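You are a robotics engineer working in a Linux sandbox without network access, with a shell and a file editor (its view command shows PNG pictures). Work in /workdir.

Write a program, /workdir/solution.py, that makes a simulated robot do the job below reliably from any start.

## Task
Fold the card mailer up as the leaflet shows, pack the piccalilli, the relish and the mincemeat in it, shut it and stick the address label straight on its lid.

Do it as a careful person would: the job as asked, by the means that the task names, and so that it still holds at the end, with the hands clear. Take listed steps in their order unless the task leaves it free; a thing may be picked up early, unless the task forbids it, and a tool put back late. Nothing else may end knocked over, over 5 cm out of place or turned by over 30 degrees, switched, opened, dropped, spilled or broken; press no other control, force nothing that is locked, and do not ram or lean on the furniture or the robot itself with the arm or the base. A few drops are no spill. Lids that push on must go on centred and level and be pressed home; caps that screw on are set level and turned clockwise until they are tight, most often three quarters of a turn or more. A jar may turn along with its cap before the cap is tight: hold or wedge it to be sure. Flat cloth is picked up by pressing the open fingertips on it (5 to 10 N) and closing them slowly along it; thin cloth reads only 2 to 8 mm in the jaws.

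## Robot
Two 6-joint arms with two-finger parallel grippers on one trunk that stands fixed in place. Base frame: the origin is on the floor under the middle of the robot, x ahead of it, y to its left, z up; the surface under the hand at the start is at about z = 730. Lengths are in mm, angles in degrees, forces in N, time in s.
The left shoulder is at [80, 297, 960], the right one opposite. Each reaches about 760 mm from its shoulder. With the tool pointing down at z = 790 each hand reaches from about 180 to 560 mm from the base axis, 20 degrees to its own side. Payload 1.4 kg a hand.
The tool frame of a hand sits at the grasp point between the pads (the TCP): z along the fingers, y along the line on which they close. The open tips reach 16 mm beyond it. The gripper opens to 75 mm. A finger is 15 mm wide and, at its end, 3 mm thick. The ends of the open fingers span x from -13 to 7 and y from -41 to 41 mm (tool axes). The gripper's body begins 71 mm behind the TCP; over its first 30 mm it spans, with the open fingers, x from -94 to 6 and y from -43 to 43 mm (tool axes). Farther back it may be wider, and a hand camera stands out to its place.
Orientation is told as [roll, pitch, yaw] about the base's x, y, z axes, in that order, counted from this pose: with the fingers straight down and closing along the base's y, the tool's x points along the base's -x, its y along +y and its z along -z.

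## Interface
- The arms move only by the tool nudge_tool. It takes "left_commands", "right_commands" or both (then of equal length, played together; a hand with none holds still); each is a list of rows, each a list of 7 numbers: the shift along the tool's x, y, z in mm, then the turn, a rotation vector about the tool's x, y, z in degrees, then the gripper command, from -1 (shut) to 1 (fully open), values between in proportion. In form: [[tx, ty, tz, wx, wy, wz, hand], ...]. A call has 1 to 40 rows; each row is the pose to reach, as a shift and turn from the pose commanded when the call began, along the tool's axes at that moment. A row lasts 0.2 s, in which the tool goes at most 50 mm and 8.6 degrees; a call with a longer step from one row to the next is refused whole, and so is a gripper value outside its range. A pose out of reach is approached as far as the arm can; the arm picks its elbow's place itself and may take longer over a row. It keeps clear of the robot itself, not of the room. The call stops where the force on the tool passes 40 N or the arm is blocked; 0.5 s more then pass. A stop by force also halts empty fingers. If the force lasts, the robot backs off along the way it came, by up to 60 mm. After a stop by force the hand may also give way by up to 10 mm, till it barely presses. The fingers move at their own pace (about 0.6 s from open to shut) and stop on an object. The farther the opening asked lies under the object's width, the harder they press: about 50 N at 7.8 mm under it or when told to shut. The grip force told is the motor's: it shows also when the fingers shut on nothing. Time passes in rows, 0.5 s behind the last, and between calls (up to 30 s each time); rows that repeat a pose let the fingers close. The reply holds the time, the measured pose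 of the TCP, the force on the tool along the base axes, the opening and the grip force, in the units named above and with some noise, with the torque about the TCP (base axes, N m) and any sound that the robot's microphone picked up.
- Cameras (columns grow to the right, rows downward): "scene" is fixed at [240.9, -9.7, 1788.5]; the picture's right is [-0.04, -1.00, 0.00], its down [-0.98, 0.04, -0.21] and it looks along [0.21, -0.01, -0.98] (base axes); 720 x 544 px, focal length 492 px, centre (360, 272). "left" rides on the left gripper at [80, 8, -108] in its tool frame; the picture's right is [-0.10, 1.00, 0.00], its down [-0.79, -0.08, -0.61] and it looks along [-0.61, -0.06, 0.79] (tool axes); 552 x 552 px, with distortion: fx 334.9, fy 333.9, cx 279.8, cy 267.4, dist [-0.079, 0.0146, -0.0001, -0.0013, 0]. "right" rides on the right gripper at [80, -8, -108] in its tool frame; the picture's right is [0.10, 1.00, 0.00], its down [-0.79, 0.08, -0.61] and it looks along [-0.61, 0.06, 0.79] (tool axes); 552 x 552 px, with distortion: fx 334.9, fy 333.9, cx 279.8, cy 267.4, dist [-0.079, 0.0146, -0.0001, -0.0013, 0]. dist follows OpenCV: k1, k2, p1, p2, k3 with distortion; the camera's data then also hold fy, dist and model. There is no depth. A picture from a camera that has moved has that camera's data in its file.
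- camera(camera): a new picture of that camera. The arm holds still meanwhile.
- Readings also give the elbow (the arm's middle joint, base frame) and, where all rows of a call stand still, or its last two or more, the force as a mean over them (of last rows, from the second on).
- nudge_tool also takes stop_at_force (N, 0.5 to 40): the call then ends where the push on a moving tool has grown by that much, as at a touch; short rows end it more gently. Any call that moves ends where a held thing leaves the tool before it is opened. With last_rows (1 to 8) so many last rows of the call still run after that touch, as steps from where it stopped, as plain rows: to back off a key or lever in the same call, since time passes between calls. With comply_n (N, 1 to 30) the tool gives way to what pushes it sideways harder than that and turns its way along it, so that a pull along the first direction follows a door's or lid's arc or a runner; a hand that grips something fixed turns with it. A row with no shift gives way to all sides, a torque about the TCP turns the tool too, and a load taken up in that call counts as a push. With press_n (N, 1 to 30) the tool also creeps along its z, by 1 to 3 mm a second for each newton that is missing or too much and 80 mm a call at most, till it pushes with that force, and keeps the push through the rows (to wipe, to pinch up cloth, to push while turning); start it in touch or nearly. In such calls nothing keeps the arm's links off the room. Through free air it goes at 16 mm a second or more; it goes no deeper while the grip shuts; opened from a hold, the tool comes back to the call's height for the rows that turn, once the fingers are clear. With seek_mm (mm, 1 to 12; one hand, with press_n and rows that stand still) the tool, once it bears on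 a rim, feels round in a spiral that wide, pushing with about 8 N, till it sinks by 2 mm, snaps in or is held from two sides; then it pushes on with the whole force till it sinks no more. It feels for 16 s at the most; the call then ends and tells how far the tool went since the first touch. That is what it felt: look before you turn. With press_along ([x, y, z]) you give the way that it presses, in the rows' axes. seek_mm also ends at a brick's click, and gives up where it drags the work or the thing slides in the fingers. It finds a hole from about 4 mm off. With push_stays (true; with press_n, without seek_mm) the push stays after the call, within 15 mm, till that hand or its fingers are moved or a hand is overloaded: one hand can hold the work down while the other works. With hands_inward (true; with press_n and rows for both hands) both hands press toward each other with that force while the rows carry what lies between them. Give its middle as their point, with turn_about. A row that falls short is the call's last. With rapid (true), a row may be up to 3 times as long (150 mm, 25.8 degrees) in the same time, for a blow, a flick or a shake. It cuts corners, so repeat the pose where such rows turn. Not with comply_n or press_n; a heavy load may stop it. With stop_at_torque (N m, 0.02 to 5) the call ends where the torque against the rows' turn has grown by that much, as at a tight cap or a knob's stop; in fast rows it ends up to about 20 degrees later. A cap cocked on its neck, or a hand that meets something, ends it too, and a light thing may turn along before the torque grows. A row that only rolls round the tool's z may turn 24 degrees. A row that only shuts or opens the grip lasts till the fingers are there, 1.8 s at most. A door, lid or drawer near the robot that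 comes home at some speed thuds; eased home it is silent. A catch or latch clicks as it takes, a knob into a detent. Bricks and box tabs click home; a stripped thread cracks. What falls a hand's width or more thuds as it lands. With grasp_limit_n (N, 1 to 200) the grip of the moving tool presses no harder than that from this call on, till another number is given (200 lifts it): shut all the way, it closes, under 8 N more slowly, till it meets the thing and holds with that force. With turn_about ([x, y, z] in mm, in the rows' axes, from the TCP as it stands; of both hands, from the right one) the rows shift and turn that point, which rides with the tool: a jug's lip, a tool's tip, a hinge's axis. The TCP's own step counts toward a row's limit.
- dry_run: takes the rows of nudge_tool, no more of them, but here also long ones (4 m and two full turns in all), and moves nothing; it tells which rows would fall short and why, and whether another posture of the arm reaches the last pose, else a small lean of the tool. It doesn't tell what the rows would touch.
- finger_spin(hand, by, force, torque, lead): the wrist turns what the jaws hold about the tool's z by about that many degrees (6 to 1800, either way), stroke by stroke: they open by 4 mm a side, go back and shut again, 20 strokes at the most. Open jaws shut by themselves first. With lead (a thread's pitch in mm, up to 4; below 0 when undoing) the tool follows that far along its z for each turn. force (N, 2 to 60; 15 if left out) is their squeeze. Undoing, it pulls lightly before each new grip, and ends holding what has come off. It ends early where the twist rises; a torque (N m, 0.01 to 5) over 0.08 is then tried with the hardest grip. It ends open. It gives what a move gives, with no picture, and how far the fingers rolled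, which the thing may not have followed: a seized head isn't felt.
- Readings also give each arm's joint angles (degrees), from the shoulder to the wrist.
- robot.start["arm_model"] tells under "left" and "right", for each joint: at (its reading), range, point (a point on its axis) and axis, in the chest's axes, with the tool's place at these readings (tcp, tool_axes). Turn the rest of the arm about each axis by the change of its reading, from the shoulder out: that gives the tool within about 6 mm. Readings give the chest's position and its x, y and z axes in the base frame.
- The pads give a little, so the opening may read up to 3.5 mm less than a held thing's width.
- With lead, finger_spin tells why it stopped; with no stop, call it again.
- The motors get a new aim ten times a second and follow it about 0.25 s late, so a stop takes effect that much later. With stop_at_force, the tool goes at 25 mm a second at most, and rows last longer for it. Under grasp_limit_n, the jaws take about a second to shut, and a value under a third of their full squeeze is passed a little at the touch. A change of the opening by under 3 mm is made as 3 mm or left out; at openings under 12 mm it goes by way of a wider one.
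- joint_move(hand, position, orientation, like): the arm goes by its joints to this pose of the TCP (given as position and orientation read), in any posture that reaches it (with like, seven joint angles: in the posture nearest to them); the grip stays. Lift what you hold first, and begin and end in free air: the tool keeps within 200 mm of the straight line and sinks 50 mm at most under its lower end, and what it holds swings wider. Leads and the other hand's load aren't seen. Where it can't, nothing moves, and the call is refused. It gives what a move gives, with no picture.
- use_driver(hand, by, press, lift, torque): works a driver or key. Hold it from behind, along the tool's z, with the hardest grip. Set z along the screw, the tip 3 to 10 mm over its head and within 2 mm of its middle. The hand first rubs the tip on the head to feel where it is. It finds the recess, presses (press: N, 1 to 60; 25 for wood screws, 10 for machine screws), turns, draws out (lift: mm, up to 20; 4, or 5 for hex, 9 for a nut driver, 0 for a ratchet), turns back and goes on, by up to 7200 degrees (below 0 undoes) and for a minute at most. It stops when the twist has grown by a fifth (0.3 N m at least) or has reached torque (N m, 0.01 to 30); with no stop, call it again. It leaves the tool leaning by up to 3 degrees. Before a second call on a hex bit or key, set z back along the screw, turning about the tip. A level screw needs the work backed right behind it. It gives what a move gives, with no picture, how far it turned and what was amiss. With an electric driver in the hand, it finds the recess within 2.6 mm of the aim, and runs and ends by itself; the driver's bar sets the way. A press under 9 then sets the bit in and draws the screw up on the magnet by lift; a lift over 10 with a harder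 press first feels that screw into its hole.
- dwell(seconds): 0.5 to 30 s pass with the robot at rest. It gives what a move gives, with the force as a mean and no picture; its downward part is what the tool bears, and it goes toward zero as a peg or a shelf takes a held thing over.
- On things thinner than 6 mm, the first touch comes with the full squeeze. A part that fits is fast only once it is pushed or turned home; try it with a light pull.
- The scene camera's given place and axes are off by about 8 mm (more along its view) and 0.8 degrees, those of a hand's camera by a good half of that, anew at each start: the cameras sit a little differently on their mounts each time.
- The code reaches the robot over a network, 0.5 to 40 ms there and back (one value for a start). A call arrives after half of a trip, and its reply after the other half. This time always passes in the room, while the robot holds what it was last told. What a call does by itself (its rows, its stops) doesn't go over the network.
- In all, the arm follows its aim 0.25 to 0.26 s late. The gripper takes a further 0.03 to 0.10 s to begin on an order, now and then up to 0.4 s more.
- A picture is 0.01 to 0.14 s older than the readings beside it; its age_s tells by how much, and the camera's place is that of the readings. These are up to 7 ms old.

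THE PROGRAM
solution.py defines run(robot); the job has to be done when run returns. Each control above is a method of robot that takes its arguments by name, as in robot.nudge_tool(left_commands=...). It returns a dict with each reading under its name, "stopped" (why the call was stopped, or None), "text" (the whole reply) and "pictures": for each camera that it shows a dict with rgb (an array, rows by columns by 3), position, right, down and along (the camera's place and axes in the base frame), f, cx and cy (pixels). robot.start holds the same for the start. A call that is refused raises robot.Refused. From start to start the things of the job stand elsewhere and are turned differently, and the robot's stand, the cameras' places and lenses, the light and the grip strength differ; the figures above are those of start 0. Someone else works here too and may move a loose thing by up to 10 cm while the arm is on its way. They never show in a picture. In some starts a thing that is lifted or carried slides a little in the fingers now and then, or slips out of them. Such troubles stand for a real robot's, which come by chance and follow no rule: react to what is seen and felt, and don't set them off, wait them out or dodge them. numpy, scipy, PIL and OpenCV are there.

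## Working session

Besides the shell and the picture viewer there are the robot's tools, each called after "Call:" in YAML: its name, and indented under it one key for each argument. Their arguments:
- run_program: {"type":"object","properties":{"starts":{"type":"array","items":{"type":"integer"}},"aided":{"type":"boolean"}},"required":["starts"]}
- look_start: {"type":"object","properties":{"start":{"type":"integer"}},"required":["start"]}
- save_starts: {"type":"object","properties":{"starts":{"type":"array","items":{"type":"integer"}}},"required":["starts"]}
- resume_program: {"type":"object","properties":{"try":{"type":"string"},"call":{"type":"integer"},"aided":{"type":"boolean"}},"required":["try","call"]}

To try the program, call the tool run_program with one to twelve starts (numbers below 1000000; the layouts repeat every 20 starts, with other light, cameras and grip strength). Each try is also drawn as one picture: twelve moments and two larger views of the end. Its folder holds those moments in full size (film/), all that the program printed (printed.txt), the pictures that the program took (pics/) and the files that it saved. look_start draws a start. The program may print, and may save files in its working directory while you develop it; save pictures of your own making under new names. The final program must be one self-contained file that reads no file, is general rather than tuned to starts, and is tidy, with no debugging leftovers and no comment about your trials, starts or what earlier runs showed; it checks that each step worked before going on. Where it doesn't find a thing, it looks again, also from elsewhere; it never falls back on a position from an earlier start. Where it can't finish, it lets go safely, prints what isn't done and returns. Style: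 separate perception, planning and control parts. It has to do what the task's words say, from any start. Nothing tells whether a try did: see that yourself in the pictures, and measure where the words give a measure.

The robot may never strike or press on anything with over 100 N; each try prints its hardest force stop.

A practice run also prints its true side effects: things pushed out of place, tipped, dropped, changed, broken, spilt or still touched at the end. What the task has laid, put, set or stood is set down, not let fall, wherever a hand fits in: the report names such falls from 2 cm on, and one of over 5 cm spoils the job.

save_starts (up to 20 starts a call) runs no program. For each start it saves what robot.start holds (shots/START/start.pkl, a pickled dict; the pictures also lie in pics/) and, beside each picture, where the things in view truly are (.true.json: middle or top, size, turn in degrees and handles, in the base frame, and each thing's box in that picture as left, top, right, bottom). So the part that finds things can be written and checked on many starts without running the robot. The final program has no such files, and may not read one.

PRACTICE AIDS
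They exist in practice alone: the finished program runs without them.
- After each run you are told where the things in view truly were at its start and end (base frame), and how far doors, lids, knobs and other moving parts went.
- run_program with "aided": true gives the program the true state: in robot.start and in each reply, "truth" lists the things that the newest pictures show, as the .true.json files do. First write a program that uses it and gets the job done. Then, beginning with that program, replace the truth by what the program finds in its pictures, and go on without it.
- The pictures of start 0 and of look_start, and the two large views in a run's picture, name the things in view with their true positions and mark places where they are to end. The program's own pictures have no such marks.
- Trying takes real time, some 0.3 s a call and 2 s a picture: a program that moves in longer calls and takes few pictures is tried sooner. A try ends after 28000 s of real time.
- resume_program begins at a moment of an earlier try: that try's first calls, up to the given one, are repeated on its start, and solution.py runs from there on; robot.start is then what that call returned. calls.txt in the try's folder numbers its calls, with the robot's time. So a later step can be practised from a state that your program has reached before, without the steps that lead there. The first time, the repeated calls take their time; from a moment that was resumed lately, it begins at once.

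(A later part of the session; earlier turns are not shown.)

```bash
cd /workdir && ls && wc -l src/*.py && cat src/e_job.py
```

```text
__pycache__
all.sh
build.py
chk.py
col.py
crop.py
dev.py
dev_resume.py
dev_solution.py
ed.py
fj.py
fm.py
full.sh
lagck.py
last.sh
lay.py
lay2.py
lg.sh
lib.py
mont.py
ob.py
one.sh
pics
rg.py
rgs.py
runs
sets.sh
sh.py
shots
solution.py
src
src_080
src_088
src_092
src_098
src_109
src_112
src_115
src_120
src_122
src_128
src_130
st.sh
start0
sum.sh
sw.py
t.py
t2.py
tab.py
tab2.py
tr.sh
v
x.py
   324 src/a_geom.py
   297 src/b_see.py
   226 src/b_see2.py
   178 src/b_see3.py
   287 src/c_ctl.py
   775 src/d_plan.py
   973 src/e_job.py
  3060 total


# ======================================================================
# The job
# ======================================================================

class Bench:
    """What is known of the things on the table, and the looks and moves that all steps share."""

    def __init__(self, robot):
        self.rig = Rig(robot)
        self.left, self.right = self.rig.left, self.rig.right
        self.mailer = self.board = self.feeder = self.label = self.grip_offset = self.carried = None
        self.last_step = self.last_roll = None
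        self.jars, self.upset, self.handy = {}, set(), set()
        self.idle, self.tries = {self.left, self.right}, Counter()

    # ------------------------------------------------------------------ looking

    def park(self, *arms):
        self.rig.play({arm: by_joints(arm, arm.wanted, park_pose(arm)) for arm in arms})

    def spot_blank(self):
        """Roughly where the flat blank lies, by the fixed camera or else by those of the hands."""
        def search(view):
            return find_blank(view, CARD_Z, (370, -50), 280, np.arange(-30, 30.1, 2))

        found = [search(self.rig.look_at_scene())]
        for arm in (self.left, self.right):
            if max(score for _, score in found) < 0.35:
                self.rig.travel(arm, viewpoint(vec(400, -50, CARD_Z), 420, -60 * arm.side, 55))
                found.append(search(self.rig.look(arm)))
                self.park(arm)
        blank, score = max(found, key=lambda f: f[1])
        trace_note("blank", [f[1] for f in found])
        if score < 0.15:
            raise Trouble("the flat mailer is nowhere to be seen")
        return blank

    def sight_blank(self, arm, blank):
        """Takes pictures of the blank from many sides for the hand's calibration."""
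        views = []
        arm.cal.forget()
        arm.wanted = arm.pose
        for tool in survey_poses(arm, blank):
            self.rig.travel(arm, tool)
            views.append(self.rig.look(arm))
            arm.cal.add(views[-1], arm.q, arm.lead, blank)
        ends = [finger_tip(views, arm.cal.given_mount, end) for end in Calibration.FINGER_ENDS]
        if all(end is not None for end in ends):
            arm.cal.ends = (views[0], np.array(ends))
        self.park(arm)

    def survey(self):
        """Finds the blank, and learns from it where the hands and their cameras truly are."""
        arms = (self.left, self.right)
        self.park(*arms)
        for _ in range(3):
            blank = self.spot_blank()
            for arm in arms:
                self.sight_blank(arm, blank)
            if not all(arm.cal.sightings for arm in arms):
                continue
            blank = calibrate([arm.cal for arm in arms], blank)
            for arm in arms:
                arm.wanted = arm.pose
            trace_note("agreeing", [arm.cal.agreeing(blank) for arm in arms])
            if all(arm.cal.agreeing(blank) >= 9 for arm in arms):
                self.mailer = Mailer(blank)
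                return
        raise Trouble("the pictures of the flat mailer do not agree")

    def look_down(self, arm, aim, distance, headings=range(-90, 91, 15)):
        self.go(arm, view_from_above(arm, aim, distance, self.room(), headings), 75)
        self.idle.add(arm)
        return self.rig.look(arm)

    def look_round(self, spots):
        return [self.look_down(self.nearer_arm(spot), spot, 400) for spot in spots]

    def look_everywhere(self):
        return self.look_round(apply(self.board.frame, [(x, y, 0) for y in (-400, -180, 400, 200, 0) for x in (-120, 150)]))

    def explore(self):
        """Finds the board, the label and the jars."""
        views = self.look_round([self.mailer.point("base", x, y, 0) for y in (-320, 320) for x in (0, 190)])
        self.board = find_board(views, self.mailer.place)
        if not (self.see_label(views) or self.see_label(self.look_everywhere())):
            raise Trouble("the label is nowhere to be seen")
        for name in JARS:
            self.see_jar(views, name)
        for name in set(JARS) - set(self.jars):
            self.locate(name)

    def see_label(self, views):
        label = find_label(views, FEEDER_Z)
        if label is not None:
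            self.label, self.feeder = label, Block(label, (-8, 113), (-60, 58), (BOARD_Z - FEEDER_Z, 0))
        return label is not None

    def jar_pose(self, name):
        return self.jars[name] if name in self.jars else self.mailer.place @ pose(None, (*self.mailer.contents[name], 0))

    def see_jar(self, views, name, fallen=False, worst=np.inf, moved=None):
        """Notes where a jar is, and whether it is packed there, if the pictures show it well enough and within this
        range of distances from where it was; returns the misfit."""
        jar, misfit = find_jar(views, name, self.board, self.feeder, self.mailer, fallen)
        if misfit < worst and (not moved or moved[0] <= np.linalg.norm((jar - self.jar_pose(name))[:3, 3]) < moved[1]):
            within = inverse(self.mailer.place) @ jar
            contents = dict(self.mailer.without(name).contents)
            self.jars[name] = jar
            if all(is_locked(self.mailer, side) for side in SIDES) and well_packed(name, within):
                contents[name] = within[:2, 3]
                del self.jars[name]
                self.upset.discard(name)
            self.mailer = self.mailer.filled(contents)
        return misfit

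    def locate(self, name):
        """Looks for a jar where it was last seen, else everywhere; and from two more sides if it does not stand plainly."""
        def close_look(*headings):
            place = apply(self.jars[name], JAR_GRIP)
            return self.look_down(self.nearer_arm(place), place, 300, *headings)

        views = [close_look()] if name in self.jars else []
        misfit = self.see_jar(views, name)
        if misfit == np.inf and self.see_jar(self.look_everywhere(), name) == np.inf:
            raise Trouble(f"the {name} is nowhere to be seen")
        if name in self.jars and (misfit > 5 or name in self.upset):
            views += [close_look(range(-120, -29, 15)), close_look(range(15, 121, 15))]
            self.see_jar(views, name, fallen=self.tries[self.last_step] < 8)

    def watch(self, arms):
        """Pictures of the mailer from these hands."""
        goals = {arm: watch_pose(arm, self.mailer) for arm in arms}
        for arm in sorted(goals, key=lambda arm: -self.elbow_room(arm, goals[arm])):
            if np.linalg.norm(untwist(inverse(arm.wanted) @ goals[arm])) > 25:
                self.go(arm, goals[arm], 75)
            self.idle.add(arm)
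        return [self.rig.look(arm) for arm in arms]

    def observe(self, expected=None, arms=None):
        """Sees how the mailer lies, and whether its creases have the angles expected."""
        before = self.mailer.moved(flat_pose(*self.mailer.place[:2, 3], yaw_of(self.mailer.place), CARD_Z))
        self.mailer = before.bent(expected or {})
        for _ in range(3):
            views = self.watch(arms or (self.left, self.right))
            if self.see_mailer(views, before):
                break
        else:
            raise Trouble("the mailer cannot be made out")
        for name in list(self.jars):
            self.see_jar(views, name, worst=5, moved=(50, np.inf))

    def see_mailer(self, views, before):
        fit = MailerFit(views, self.board)
        found = fit.find([self.mailer, before.moved(self.mailer.place)])
        plain = fit.agreement(found) > 0.6
        trace_fit(fit.agreement(found))
        self.mailer = found if plain else self.mailer.moved(found.place)
        return plain

    # ------------------------------------------------------------------ moving and holding

    def things(self):
        """Points on the loose jars, the label's feeder and the leaflet behind the board."""
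        points = [apply(jar, JAR_POINTS) for jar in self.jars.values()] + [np.zeros((0, 3))]
        if self.board is not None:
            foot = self.board.frame @ pose(turn(Y, 30), (self.board.half[0] + 26) * X)
            points.append(Block(foot, (0, 10), (-230, 230), (0, 290)).edges(20))
        if self.feeder is not None:
            points.append(self.feeder.edges(12))
        return np.vstack(points)

    def room(self):
        return Room([self.mailer], self.things())

    def nearer_arm(self, point):
        return self.left if point[1] > -60 else self.right

    def stance(self, arm):
        return Stance(arm, arm.straining(arm.wanted, arm.push), arm.opening)

    def elbow_room(self, arm, *tools):
        return arms_margin(arm, np.array(tools), 75.0, self.stance(self.rig.other(arm))).min()

    def make_room(self, arm, *tools):
        """Stows the other arm if it stands idle in the way."""
        if self.rig.other(arm) in self.idle and self.elbow_room(arm, *tools) < 12:
            self.stow(self.rig.other(arm))

    def go(self, arm, goal, width, load=0.0):
        """Moves a hand through free air; a load is the radius of what it holds."""
        goal = off_platform(goal, width, 18)
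        self.idle.discard(arm)
        self.make_room(arm, goal)
        for _ in range(3):
            path = plan_route(arm, goal, width, self.room(), self.stance(self.rig.other(arm)), load)
            arm.opening, arm.trim = arm.opening if load else width, np.zeros(6)
            if self.rig.play({arm: path}, rest=1) or np.linalg.norm(untwist(inverse(arm.wanted) @ goal)) < 12:
                arm.unsure |= np.linalg.norm(arm.lag / arm.FRICTION) > 5.5
                return
            self.rig.move(arm, shifted(arm.wanted, vec(12, 8 * arm.side, 12)))
        raise Trouble(f"the {arm.hand} hand is held up on its way")

    def stow(self, arm):
        self.go(arm, park_pose(arm), arm.opening)
        self.idle.add(arm)

    def stroke(self, arm, touches, turns=ANY_WAY, **ways):
        return Stroke(arm, touches, turns, self.things(), **ways)

    def plan_hold(self, strokes, holds):
        """The pose of the hand that holds the mailer down, and the poses of the other hand's strokes beside it."""
        holder = self.rig.other(strokes[0].arm)
        holder.tip = fingertip(0, 0)
        room = Room([touch.mailer for stroke in strokes for touch in stroke.touches], self.things())
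        best = (np.inf, None, None)
        for hold, cost in holding_poses(holder, holds, room):
            if cost < best[0]:
                stance = Stance(holder, holder.straining(hold, -holds.force * Z), holds.width)
                paths, costs = zip(*(stroke.best(stance) for stroke in strokes))
                best = min(best, (cost + sum(costs), hold, paths), key=lambda plan: plan[0])
        if best[1] is None:
            raise Trouble("there is no room for both hands at the mailer")
        trace_plan(holder, best[0], [best[1]], *best[2])
        return best[1:]

    def hold(self, arm, tool, force, width=0.0):
        arm.tip = fingertip(0, 0)
        self.go(arm, shifted(tool, 22 * Z), width)
        self.rig.drive(arm, [shifted(tool, 5 * Z)], [0 * Z])
        self.rig.settle(arm, 1.5)
        self.rig.drive(arm, [tool, tool], [-Z, -force * Z])
        trace(self, arm, "hold")

    def let_go(self, arm, away=25 * Z):
        arm.trim = np.zeros(6)
        self.rig.drive(arm, [arm.wanted, shifted(arm.wanted, away)], [0 * Z, 0 * Z], rest=0)

    def reach(self, arm, touches, tools, step=12.0, swing=6.0):
        """Moves a finger through these touches."""
        arm.tip, arm.opening = fingertip(touches[-1].width, touches[-1].finger, touches[-1].depth), touches[-1].width
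        self.rig.drive(arm, tools, [t.push for t in touches], step, swing)

    def sweep(self, arm, touches, tools, step=9.0, swing=6.0):
        """Pushes a panel through these touches, as hard as it takes to keep to the way."""
        for touch, tool in zip(touches, tools):
            self.reach(arm, [touch], [tool], step, swing)
            trace(self, arm, " s")
            if np.linalg.norm(arm.miss) > 2:
                arm.insist()

    def set_crease(self, arm, seconds):
        """Holds a fold for a while, so that it springs back less."""
        self.rig.drive(arm, [arm.wanted], [arm.push])
        self.rig.note(self.rig.robot.dwell(seconds=seconds))
        trace(self, arm, "set")

    def back_off(self, arm, tools, step=18.0):
        """Leaves the work through these poses, shunning the platform; upward, if that way is barred."""
        arm.trim = np.zeros(6)
        tools = [off_platform(tool, arm.opening, 24) for tool in tools]
        if not self.rig.drive(arm, tools, np.zeros((len(tools), 3)), step, rest=0):
            self.rig.move(arm, shifted(arm.wanted, vec(10, 0, max(tools[-1][2, 3] - arm.wanted[2, 3], 10))))

    def release(self, arm, width, back):
        """Opens the fingers, wider than what they hold in any case, and draws them back."""
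        self.rig.grip(arm, min(max(width, round(arm.width) + 14), 75), rows=1, grasp_limit_n=200)
        self.back_off(arm, [drawn_back(arm.wanted, back / 2), drawn_back(arm.wanted, back)])

    # ------------------------------------------------------------------ moving the mailer

    def push_blank(self):
        """Pushes the flat blank away by its front edge, with the open fingertips lightly on the board."""
        mailer = self.mailer
        arm, by = self.nearer_arm(mailer.place[:3, 3]), (NEAREST_X + 10 - mailer.place[0, 3]) * X
        arm.tip = vec(-8, 0, 16)
        tools = np.array([mailer.place @ pose(axes, vec(-114, 0, -THICK) - axes @ arm.tip)
                          for axes in postures([0], range(0, 51, 5), [180])])
        tool = tools[(strain(arm, tools, 70.0, self.room()) + 0.1 * lean_of(tools[:, :3, :3])).argmin()]
        trace_plan(arm, strain(arm, tools, 70.0, self.room()).min(), [tool])
        self.go(arm, shifted(tool, vec(8, 0, 18)), 70)
        self.rig.drive(arm, [shifted(tool, 8 * Z), tool, shifted(tool, by + 10 * X)], [0 * Z, -3 * Z, 2 * X - 3 * Z], 6, rest=3)
        trace(self, arm, "pushed")
        self.let_go(arm, vec(-8, 0, 3))
        self.let_go(arm)
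        self.mailer = mailer.moved(shifted(mailer.place, by))
        self.observe()

    def take_wall(self, arm, tool):
        """Grips a wall; the front wall comes upright thereby."""
        mailer = self.mailer
        arm.tip = fingertip(0, 0)
        astride = shifted(tool, mailer.direction("base", -X) * 24 * math.cos(math.radians(mailer.angles["front wall"])))
< truncated lines 358-746 >
...OVER_WALL)]
        if abs(apply(inverse(mailer.place), arm.at)[1]) > 200:
            self.go(arm, shifted(way[0], 24 * Z - OVER_WALL), 42, 33)
            self.check_held(arm, name)
            rig.move(arm, *way)
        else:
            self.go(arm, way[-1], 42, 33)
        rig.settle(arm)
        self.check_held(arm, name)
        rig.creep(arm, [shifted(place, height * Z) for height in (76, 60, 45, 28, 12)])
        self.check_held(arm, name)
        if arm.at[2] - place[2, 3] > 26:
            self.upset |= set(mailer.contents)
            self.back_off(arm, way[::-1])
            raise Trouble(f"the {name} meets something on its way down")
        place = shifted(place, mailer.direction("base", Y) * (JAR_SLOTS[name][1] - slot[1]))
        rig.creep(arm, [shifted(place, 5 * Z)])
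        self.set_jar_down(arm, place)
        self.jars[name], view = goal, rig.look(arm)
        for each in [name, *mailer.contents]:
            self.see_jar([view], each, worst=12, moved=(0, 100))
        self.upset |= {name, *mailer.contents} & set(self.jars)
        self.observe()

    # ------------------------------------------------------------------ shutting

    def twist(self, arm, tools):
        """Grips a flap, folds it through these poses, and lets it go half way back."""
        rig = self.rig
        arm.tip = fingertip(0, 0)
        self.go(arm, drawn_back(tools[0], 45), 48)
        rig.move(arm, tools[0], step=12)
        rig.settle(arm, 2)
        rig.grip(arm, 0)
        trace(self, arm, "gripped")
        rig.drive(arm, tools[1:], np.zeros((len(tools) - 1, 3)), rest=4)
        trace(self, arm, "twisted")
        self.back_off(arm, tools[-2:1:-1])
        self.release(arm, 30, 45)
        trace(self, arm, "off")

    def fold_wing(self, side):
        arm, name = self.rig.arms[side], side + " lid wing"
        holder = self.rig.other(arm)
        there = self.mailer.moved(packing_place(self.board, -42) if side == "left" else SHUTTING_PLACE)
        strokes = [self.stroke(arm, *wing_plough(there, side), upright=0, turning=6)]
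        if there.angles[name] < 40:
            shapes = [there.bent({name: angle}) for angle in np.linspace(max(there.angles[name], 16), 114, 6)]
            strokes.append(Twist(arm, name, there, shapes, self.things()))
        paths = self.bring(holder, there, strokes, ["front", "side"], 14)
        self.carry(holder, there.place, 14)
        self.observe(arms=[arm])
        tools, *twisting = [[self.mailer.frames["lid"] @ inverse(there.frames["lid"]) @ tool for tool in path] for path in paths]
        if twisting:
            self.twist(arm, *twisting)
            self.mailer = self.mailer.bent({name: 58})
        self.go(arm, drawn_back(tools[0], 15), 36)
        self.sweep(arm, strokes[0].touches, tools)
        self.rig.move(arm, shifted(tools[-1], self.mailer.direction("lid", -4 * Z)), width=19.5, rest=4)
        self.set_crease(arm, 3)
        self.rig.move(arm, shifted(arm.wanted, self.mailer.direction("lid", 15 * Z)), width=70, step=5, rest=1)
        self.release(arm, 70, 85)
        trace(self, arm, "off")
        self.put_down(holder)
        self.observe({name: 90})

    def fold_tuck(self):
        arm, holder, mailer = self.right, self.left, self.mailer
        shapes = [mailer.bent({"lid": lid, "tuck flap": tuck})
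                  for lid, tuck in np.linspace((mailer.angles["lid"], max(mailer.angles["tuck flap"], 16)), (-42, 108), 6)]
        hold, (tools,) = self.plan_hold([Twist(arm, "tuck flap", mailer, shapes, self.things())], by_rim(mailer, "left", 14))
        self.hold(holder, hold, 14)
        self.twist(arm, tools)
        self.let_go(holder)
        self.observe({"tuck flap": 57})

    def open_lid(self):
        """Swings a lid back that has not gone in."""
        arm, holder, touches = self.right, self.left, opening_stroke(self.mailer, -1)
        hold, (tools,) = self.plan_hold([self.stroke(arm, touches, turning=30)], by_rim(self.mailer, "left", 16))
        self.go(arm, drawn_back(tools[0], 50), 60)
        self.hold(holder, hold, 16)
        self.sweep(arm, touches, tools)
        self.set_crease(arm, 3)
        self.back_off(arm, tools[-2:-5:-1] + [drawn_back(tools[-4], 55)])
        self.let_go(holder)
        self.observe({"lid": -20})

    def shut(self):
        arm, holder, mailer = self.right, self.left, self.mailer
        limp = mailer.angles["tuck flap"] > 60 or self.tries["shut the lid"] > 1
        stroke = self.stroke(arm, *shutting_stroke(mailer, -20, 1, limp), turning=22)
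        hold, (tools,) = self.plan_hold([stroke], by_rim(mailer, "left", 16))
        touches, last, across = stroke.touches, -len(SHUTTING), mailer.direction("base", Y)
        self.go(arm, shifted(tools[0], 30 * Z), 36)
        self.hold(holder, hold, 16)
        self.reach(arm, touches[:1], tools[:1])
        self.rig.settle(arm, 2)
        for touch, tool in zip(touches[1:last], tools[1:last]):
            self.sweep(arm, [touch], [shifted(tool, across * np.clip((arm.at - touch.point) @ across, -8, 8))])
        for touch, tool in zip(touches[last:], tools[last:]):
            self.reach(arm, [touch], [tool], 6)
            trace(self, arm, " down")
        self.rig.drive(arm, tools[-1:], [-14 * Z], rest=4)
        self.set_crease(arm, 5)
        self.let_go(arm)
        self.let_go(holder)
        self.observe({"lid": 90, "tuck flap": 90})

    # ------------------------------------------------------------------ the label

    def take_label(self):
        rig, arm = self.rig, self.right
        grasp, back = shifted(self.label @ LABEL_GRASP, 4 * Z), self.label[:3, :3] @ -heading(LABEL_HEADING)
        arm.tip = fingertip(0, 0)
        self.go(arm, shifted(grasp, 50 * back), 44)
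        rig.settle(arm)
        rig.creep(arm, [shifted(grasp, far * back) for far in (30, 14, 0)])
        rig.settle(arm, 3.5)
        trace(self, arm, "at")
        rig.grip(arm, 0)
        rig.move(arm, shifted(grasp, vec(-5, 0, 45)), step=5)
        trace(self, arm, "got")

    def lay_label(self):
        """Lets the label lie loosely on the lid and between the fingers, and turns it till it is straight."""
        rig, arm, mailer = self.rig, self.right, self.mailer
        spot = mailer.point("base", *LABEL_SPOT + 5 * Z)
        laid = pose(mailer.place[:3, :3], spot) @ inverse(LABEL_SLIDE) @ LABEL_GRASP
        self.go(arm, shifted(laid, 45 * Z), 0, 40)
        rig.settle(arm)
        if not shows_label(*self.watch([self.left]), arm.pose @ LABEL_IN_HAND, mailer):
            raise Trouble("the label is not in the hand")
        for attempt in range(6):
            if attempt:
                rig.grip(arm, 0)
            rig.move(arm, laid, step=4)
            rig.grip(arm, 8)
            skew = self.see_loose_label(self.watch([self.left]), spot[2] + 3)
            if abs(skew) < 2.8 + 0.3 * attempt:
                return
            laid = about(spot, Z, -skew) @ laid

    def see_loose_label(self, views, z):
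        """By how many degrees the label is turned against the mailer, as far as that can be seen."""
        label = find_label(views, z, loose=True)
        trace_note("skew", None if label is None else untwist(inverse(self.mailer.place) @ label).round(1))
        return 0.0 if label is None else untwist(inverse(self.mailer.place) @ label)[5]

    def dab(self, arm, tools):
        for tool in tools:
            way = [arm.wanted, shifted(arm.wanted, 12 * Z), shifted(tool, 12 * Z), tool, tool]
            self.rig.drive(arm, way, [0 * Z] * 4 + [-10 * Z], rest=3)
            trace(self, arm, "dab")

    def stick_label(self):
        """One hand lays the label on the lid; the other presses it on, and holds it while the first draws out from under it."""
        arm, helper, mailer = self.right, self.left, self.mailer
        if self.tries["stick the label on"] > 1 and self.see_stuck_label():
            return
        if not (self.see_label([self.look_down(arm, self.label[:3, 3], 230)]) or self.see_label(self.look_everywhere())):
            raise Trouble("the label is not on its feeder")
        if self.is_labelled():
            return
        self.take_label()
        self.lay_label()
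        self.hold(helper, *label_presses(mailer, (18, 25)), 8)
        self.rig.move(arm, shifted(arm.wanted, mailer.direction("base", 6 * Z - 34 * heading(30))), step=3)
        self.stow(arm)
        self.dab(helper, label_presses(mailer, (0, 0), (-18, -28), (18, -28), (-18, 28)))
        self.let_go(helper)
        self.observe()
        if not self.see_stuck_label():
            raise Trouble("the label is not on the lid")

    def is_labelled(self):
        return np.linalg.norm((self.label - self.mailer.place)[:2, 3]) < 100

    def see_stuck_label(self):
        top = self.mailer.point("base", *LABEL_SPOT)
        label = find_label(self.watch([self.left]) + [self.look_down(self.right, top, 260)], top[2])
        if label is None or np.linalg.norm(label[:3, 3] - top) > 60:
            return False
        self.label = label
        trace_note("label", untwist(inverse(self.mailer.place) @ label).round(1))
        return True

    # ------------------------------------------------------------------ the order of the steps

    def wall_steps(self):
        """The steps that raise the front and back walls."""
        mailer, tries, place = self.mailer, self.tries, work_place(self.board, self.mailer)
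        front, back = mailer.angles["front wall"], mailer.angles["back wall"]
        deeper = tries["fold the back wall"] < 3 and not (tries["lean the back wall"] or tries["fold the right ears"])
        steps = [(f"move the {name} aside", back < 25 and in_the_way(jar[:3, 3], self.places()), self.move_aside, name)
                 for name, jar in self.jars.items()]
        away = astray(mailer.place, place, 1 + tries["draw the blank"] / 3)
        return steps + [
            ("push the blank", front < 6 and mailer.place[0, 3] < NEAREST_X, self.push_blank),
            ("raise the front edge", front < 6, self.raise_front_edge),
            ("raise the lid", back < 25, self.raise_lid),
            ("fold the front wall", front < (62 if back < 62 else 50), self.fold_front_wall),
            ("draw the blank", back < 62 and away, self.draw_mailer, place),
            ("fold the back wall", back < (86 if deeper else 58), self.fold_back_wall)]

    def side_steps(self):
        """The steps that close the tray's sides. A rolled wall whose tab has not clicked is pressed home again."""
        mailer, back = self.mailer, self.mailer.angles["back wall"]
        rolls = {side: self.tries[f"fold the {side} wall"] for side in ("right", "left")}
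        loose = [side for side in rolls if not is_locked(mailer, side)]
        silent = [side for side in rolls if side not in loose and self.last_roll == (side, self.rig.clicks) and rolls[side] < 4]
        righted = self.last_step == "right the back wall"
        upright_lid = len(loose) < 2 and not silent and abs(mailer.angles["lid"]) <= 15
        crowded = back > 85 and not self.tries["fold the right ears"] and self.tries["lean the back wall"] < 3
        steps = [("lean the back wall", crowded, self.lean_back, -36, {"back wall": 76})]
        steps += [(f"fold the {side} ears", self.open_ears(side), self.fold_ears, side) for side in loose]
        steps += [("right the back wall", back < 76 if righted else back < 87 or silent and loose, self.right_back_wall),
                  ("lean the lid back", upright_lid and self.jars, self.lean_back, -60, {"lid": -28})]
        loose.sort(key=lambda side: rolls[side] + max(mailer.angles[side + " lid wing"] - 10, 0) / 12)
        return steps + [(f"fold the {side} wall", True, self.fold_side, side) for side in silent + loose]

    def steps(self):
        """What is still to be done, in its order: the name and the action of each step."""
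        mailer, angle, packing = self.mailer, self.mailer.angles, packing_place(self.board)
        shut = angle["lid"] > 82
        steps = self.wall_steps() + self.side_steps()
        steps += [("open the lid again", not shut and angle["lid"] > 15 and not is_tucked(mailer), self.open_lid),
                  ("put the tray in place", self.jars and astray(mailer.place, packing, 3), self.draw_mailer, packing)]
        steps += [(f"pack the {name}", name not in mailer.contents, self.pack, name) for name in JARS]
        for side in SIDES:
            folds = self.tries[f"fold the {side} wing"]
            least = 180 if not folds else 90 if folds <= self.tries["open the lid again"] else 80
            steps.append((f"fold the {side} wing", not shut and angle[side + " lid wing"] < least, self.fold_wing, side))
        least = 44 if self.tries["fold the tuck flap"] else 180
        steps += [("fold the tuck flap", not shut and angle["tuck flap"] < least, self.fold_tuck),
                  ("shut the lid", not shut, self.shut),
                  ("stick the label on", not self.is_labelled(), self.stick_label)]
        return [(name, partial(*action)) for name, needed, *action in steps if needed]

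    def retreat(self):
        """Puts back a jar that is being carried, lets go of the card and takes both hands off it."""
        for arm in {self.left, self.right} - self.idle:
            try:
                if self.carried and self.carried[0] is arm:
                    self.put_back(*self.carried)
                else:
                    self.back_off(arm, [arm.wanted])
                    self.release(arm, 0, 45)
            except Exception as trouble:
                print(f"Could not draw back: {trouble}.")

    def work(self):
        """Does the first step that is still to be done, and again, till none is left or one keeps failing."""
        unsure = False
        while self.steps():
            name, action = ("look again", self.observe) if unsure else self.steps()[0]
            self.tries[name] += 1
            if self.tries[name] > (40 if unsure else 12):
                return
            try:
                trace_step(self, name)
                self.last_step = self.last_step if unsure else name
                action()
                unsure = False
            except Exception as trouble:
                trace_error(trouble)
                print(f"Could not {name}: {trouble}.")
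                self.retreat()
                unsure = True

    def withdraw(self):
        for arm in (self.left, self.right):
            try:
                self.stow(arm)
            except Exception as trouble:
                print(f"Could not stow a hand: {trouble}.")


def run(robot):
    job = Job(robot)
    try:
        job.survey()
        job.explore()
    except Exception as trouble:
        print(f"Nothing is done: {trouble}.")
        return
    job.work()
    job.withdraw()
    left = [name for name, _ in job.steps()]
    print("Not done: " + "; ".join(left) + "." if left else "The mailer is folded, packed, shut and labelled.")
```

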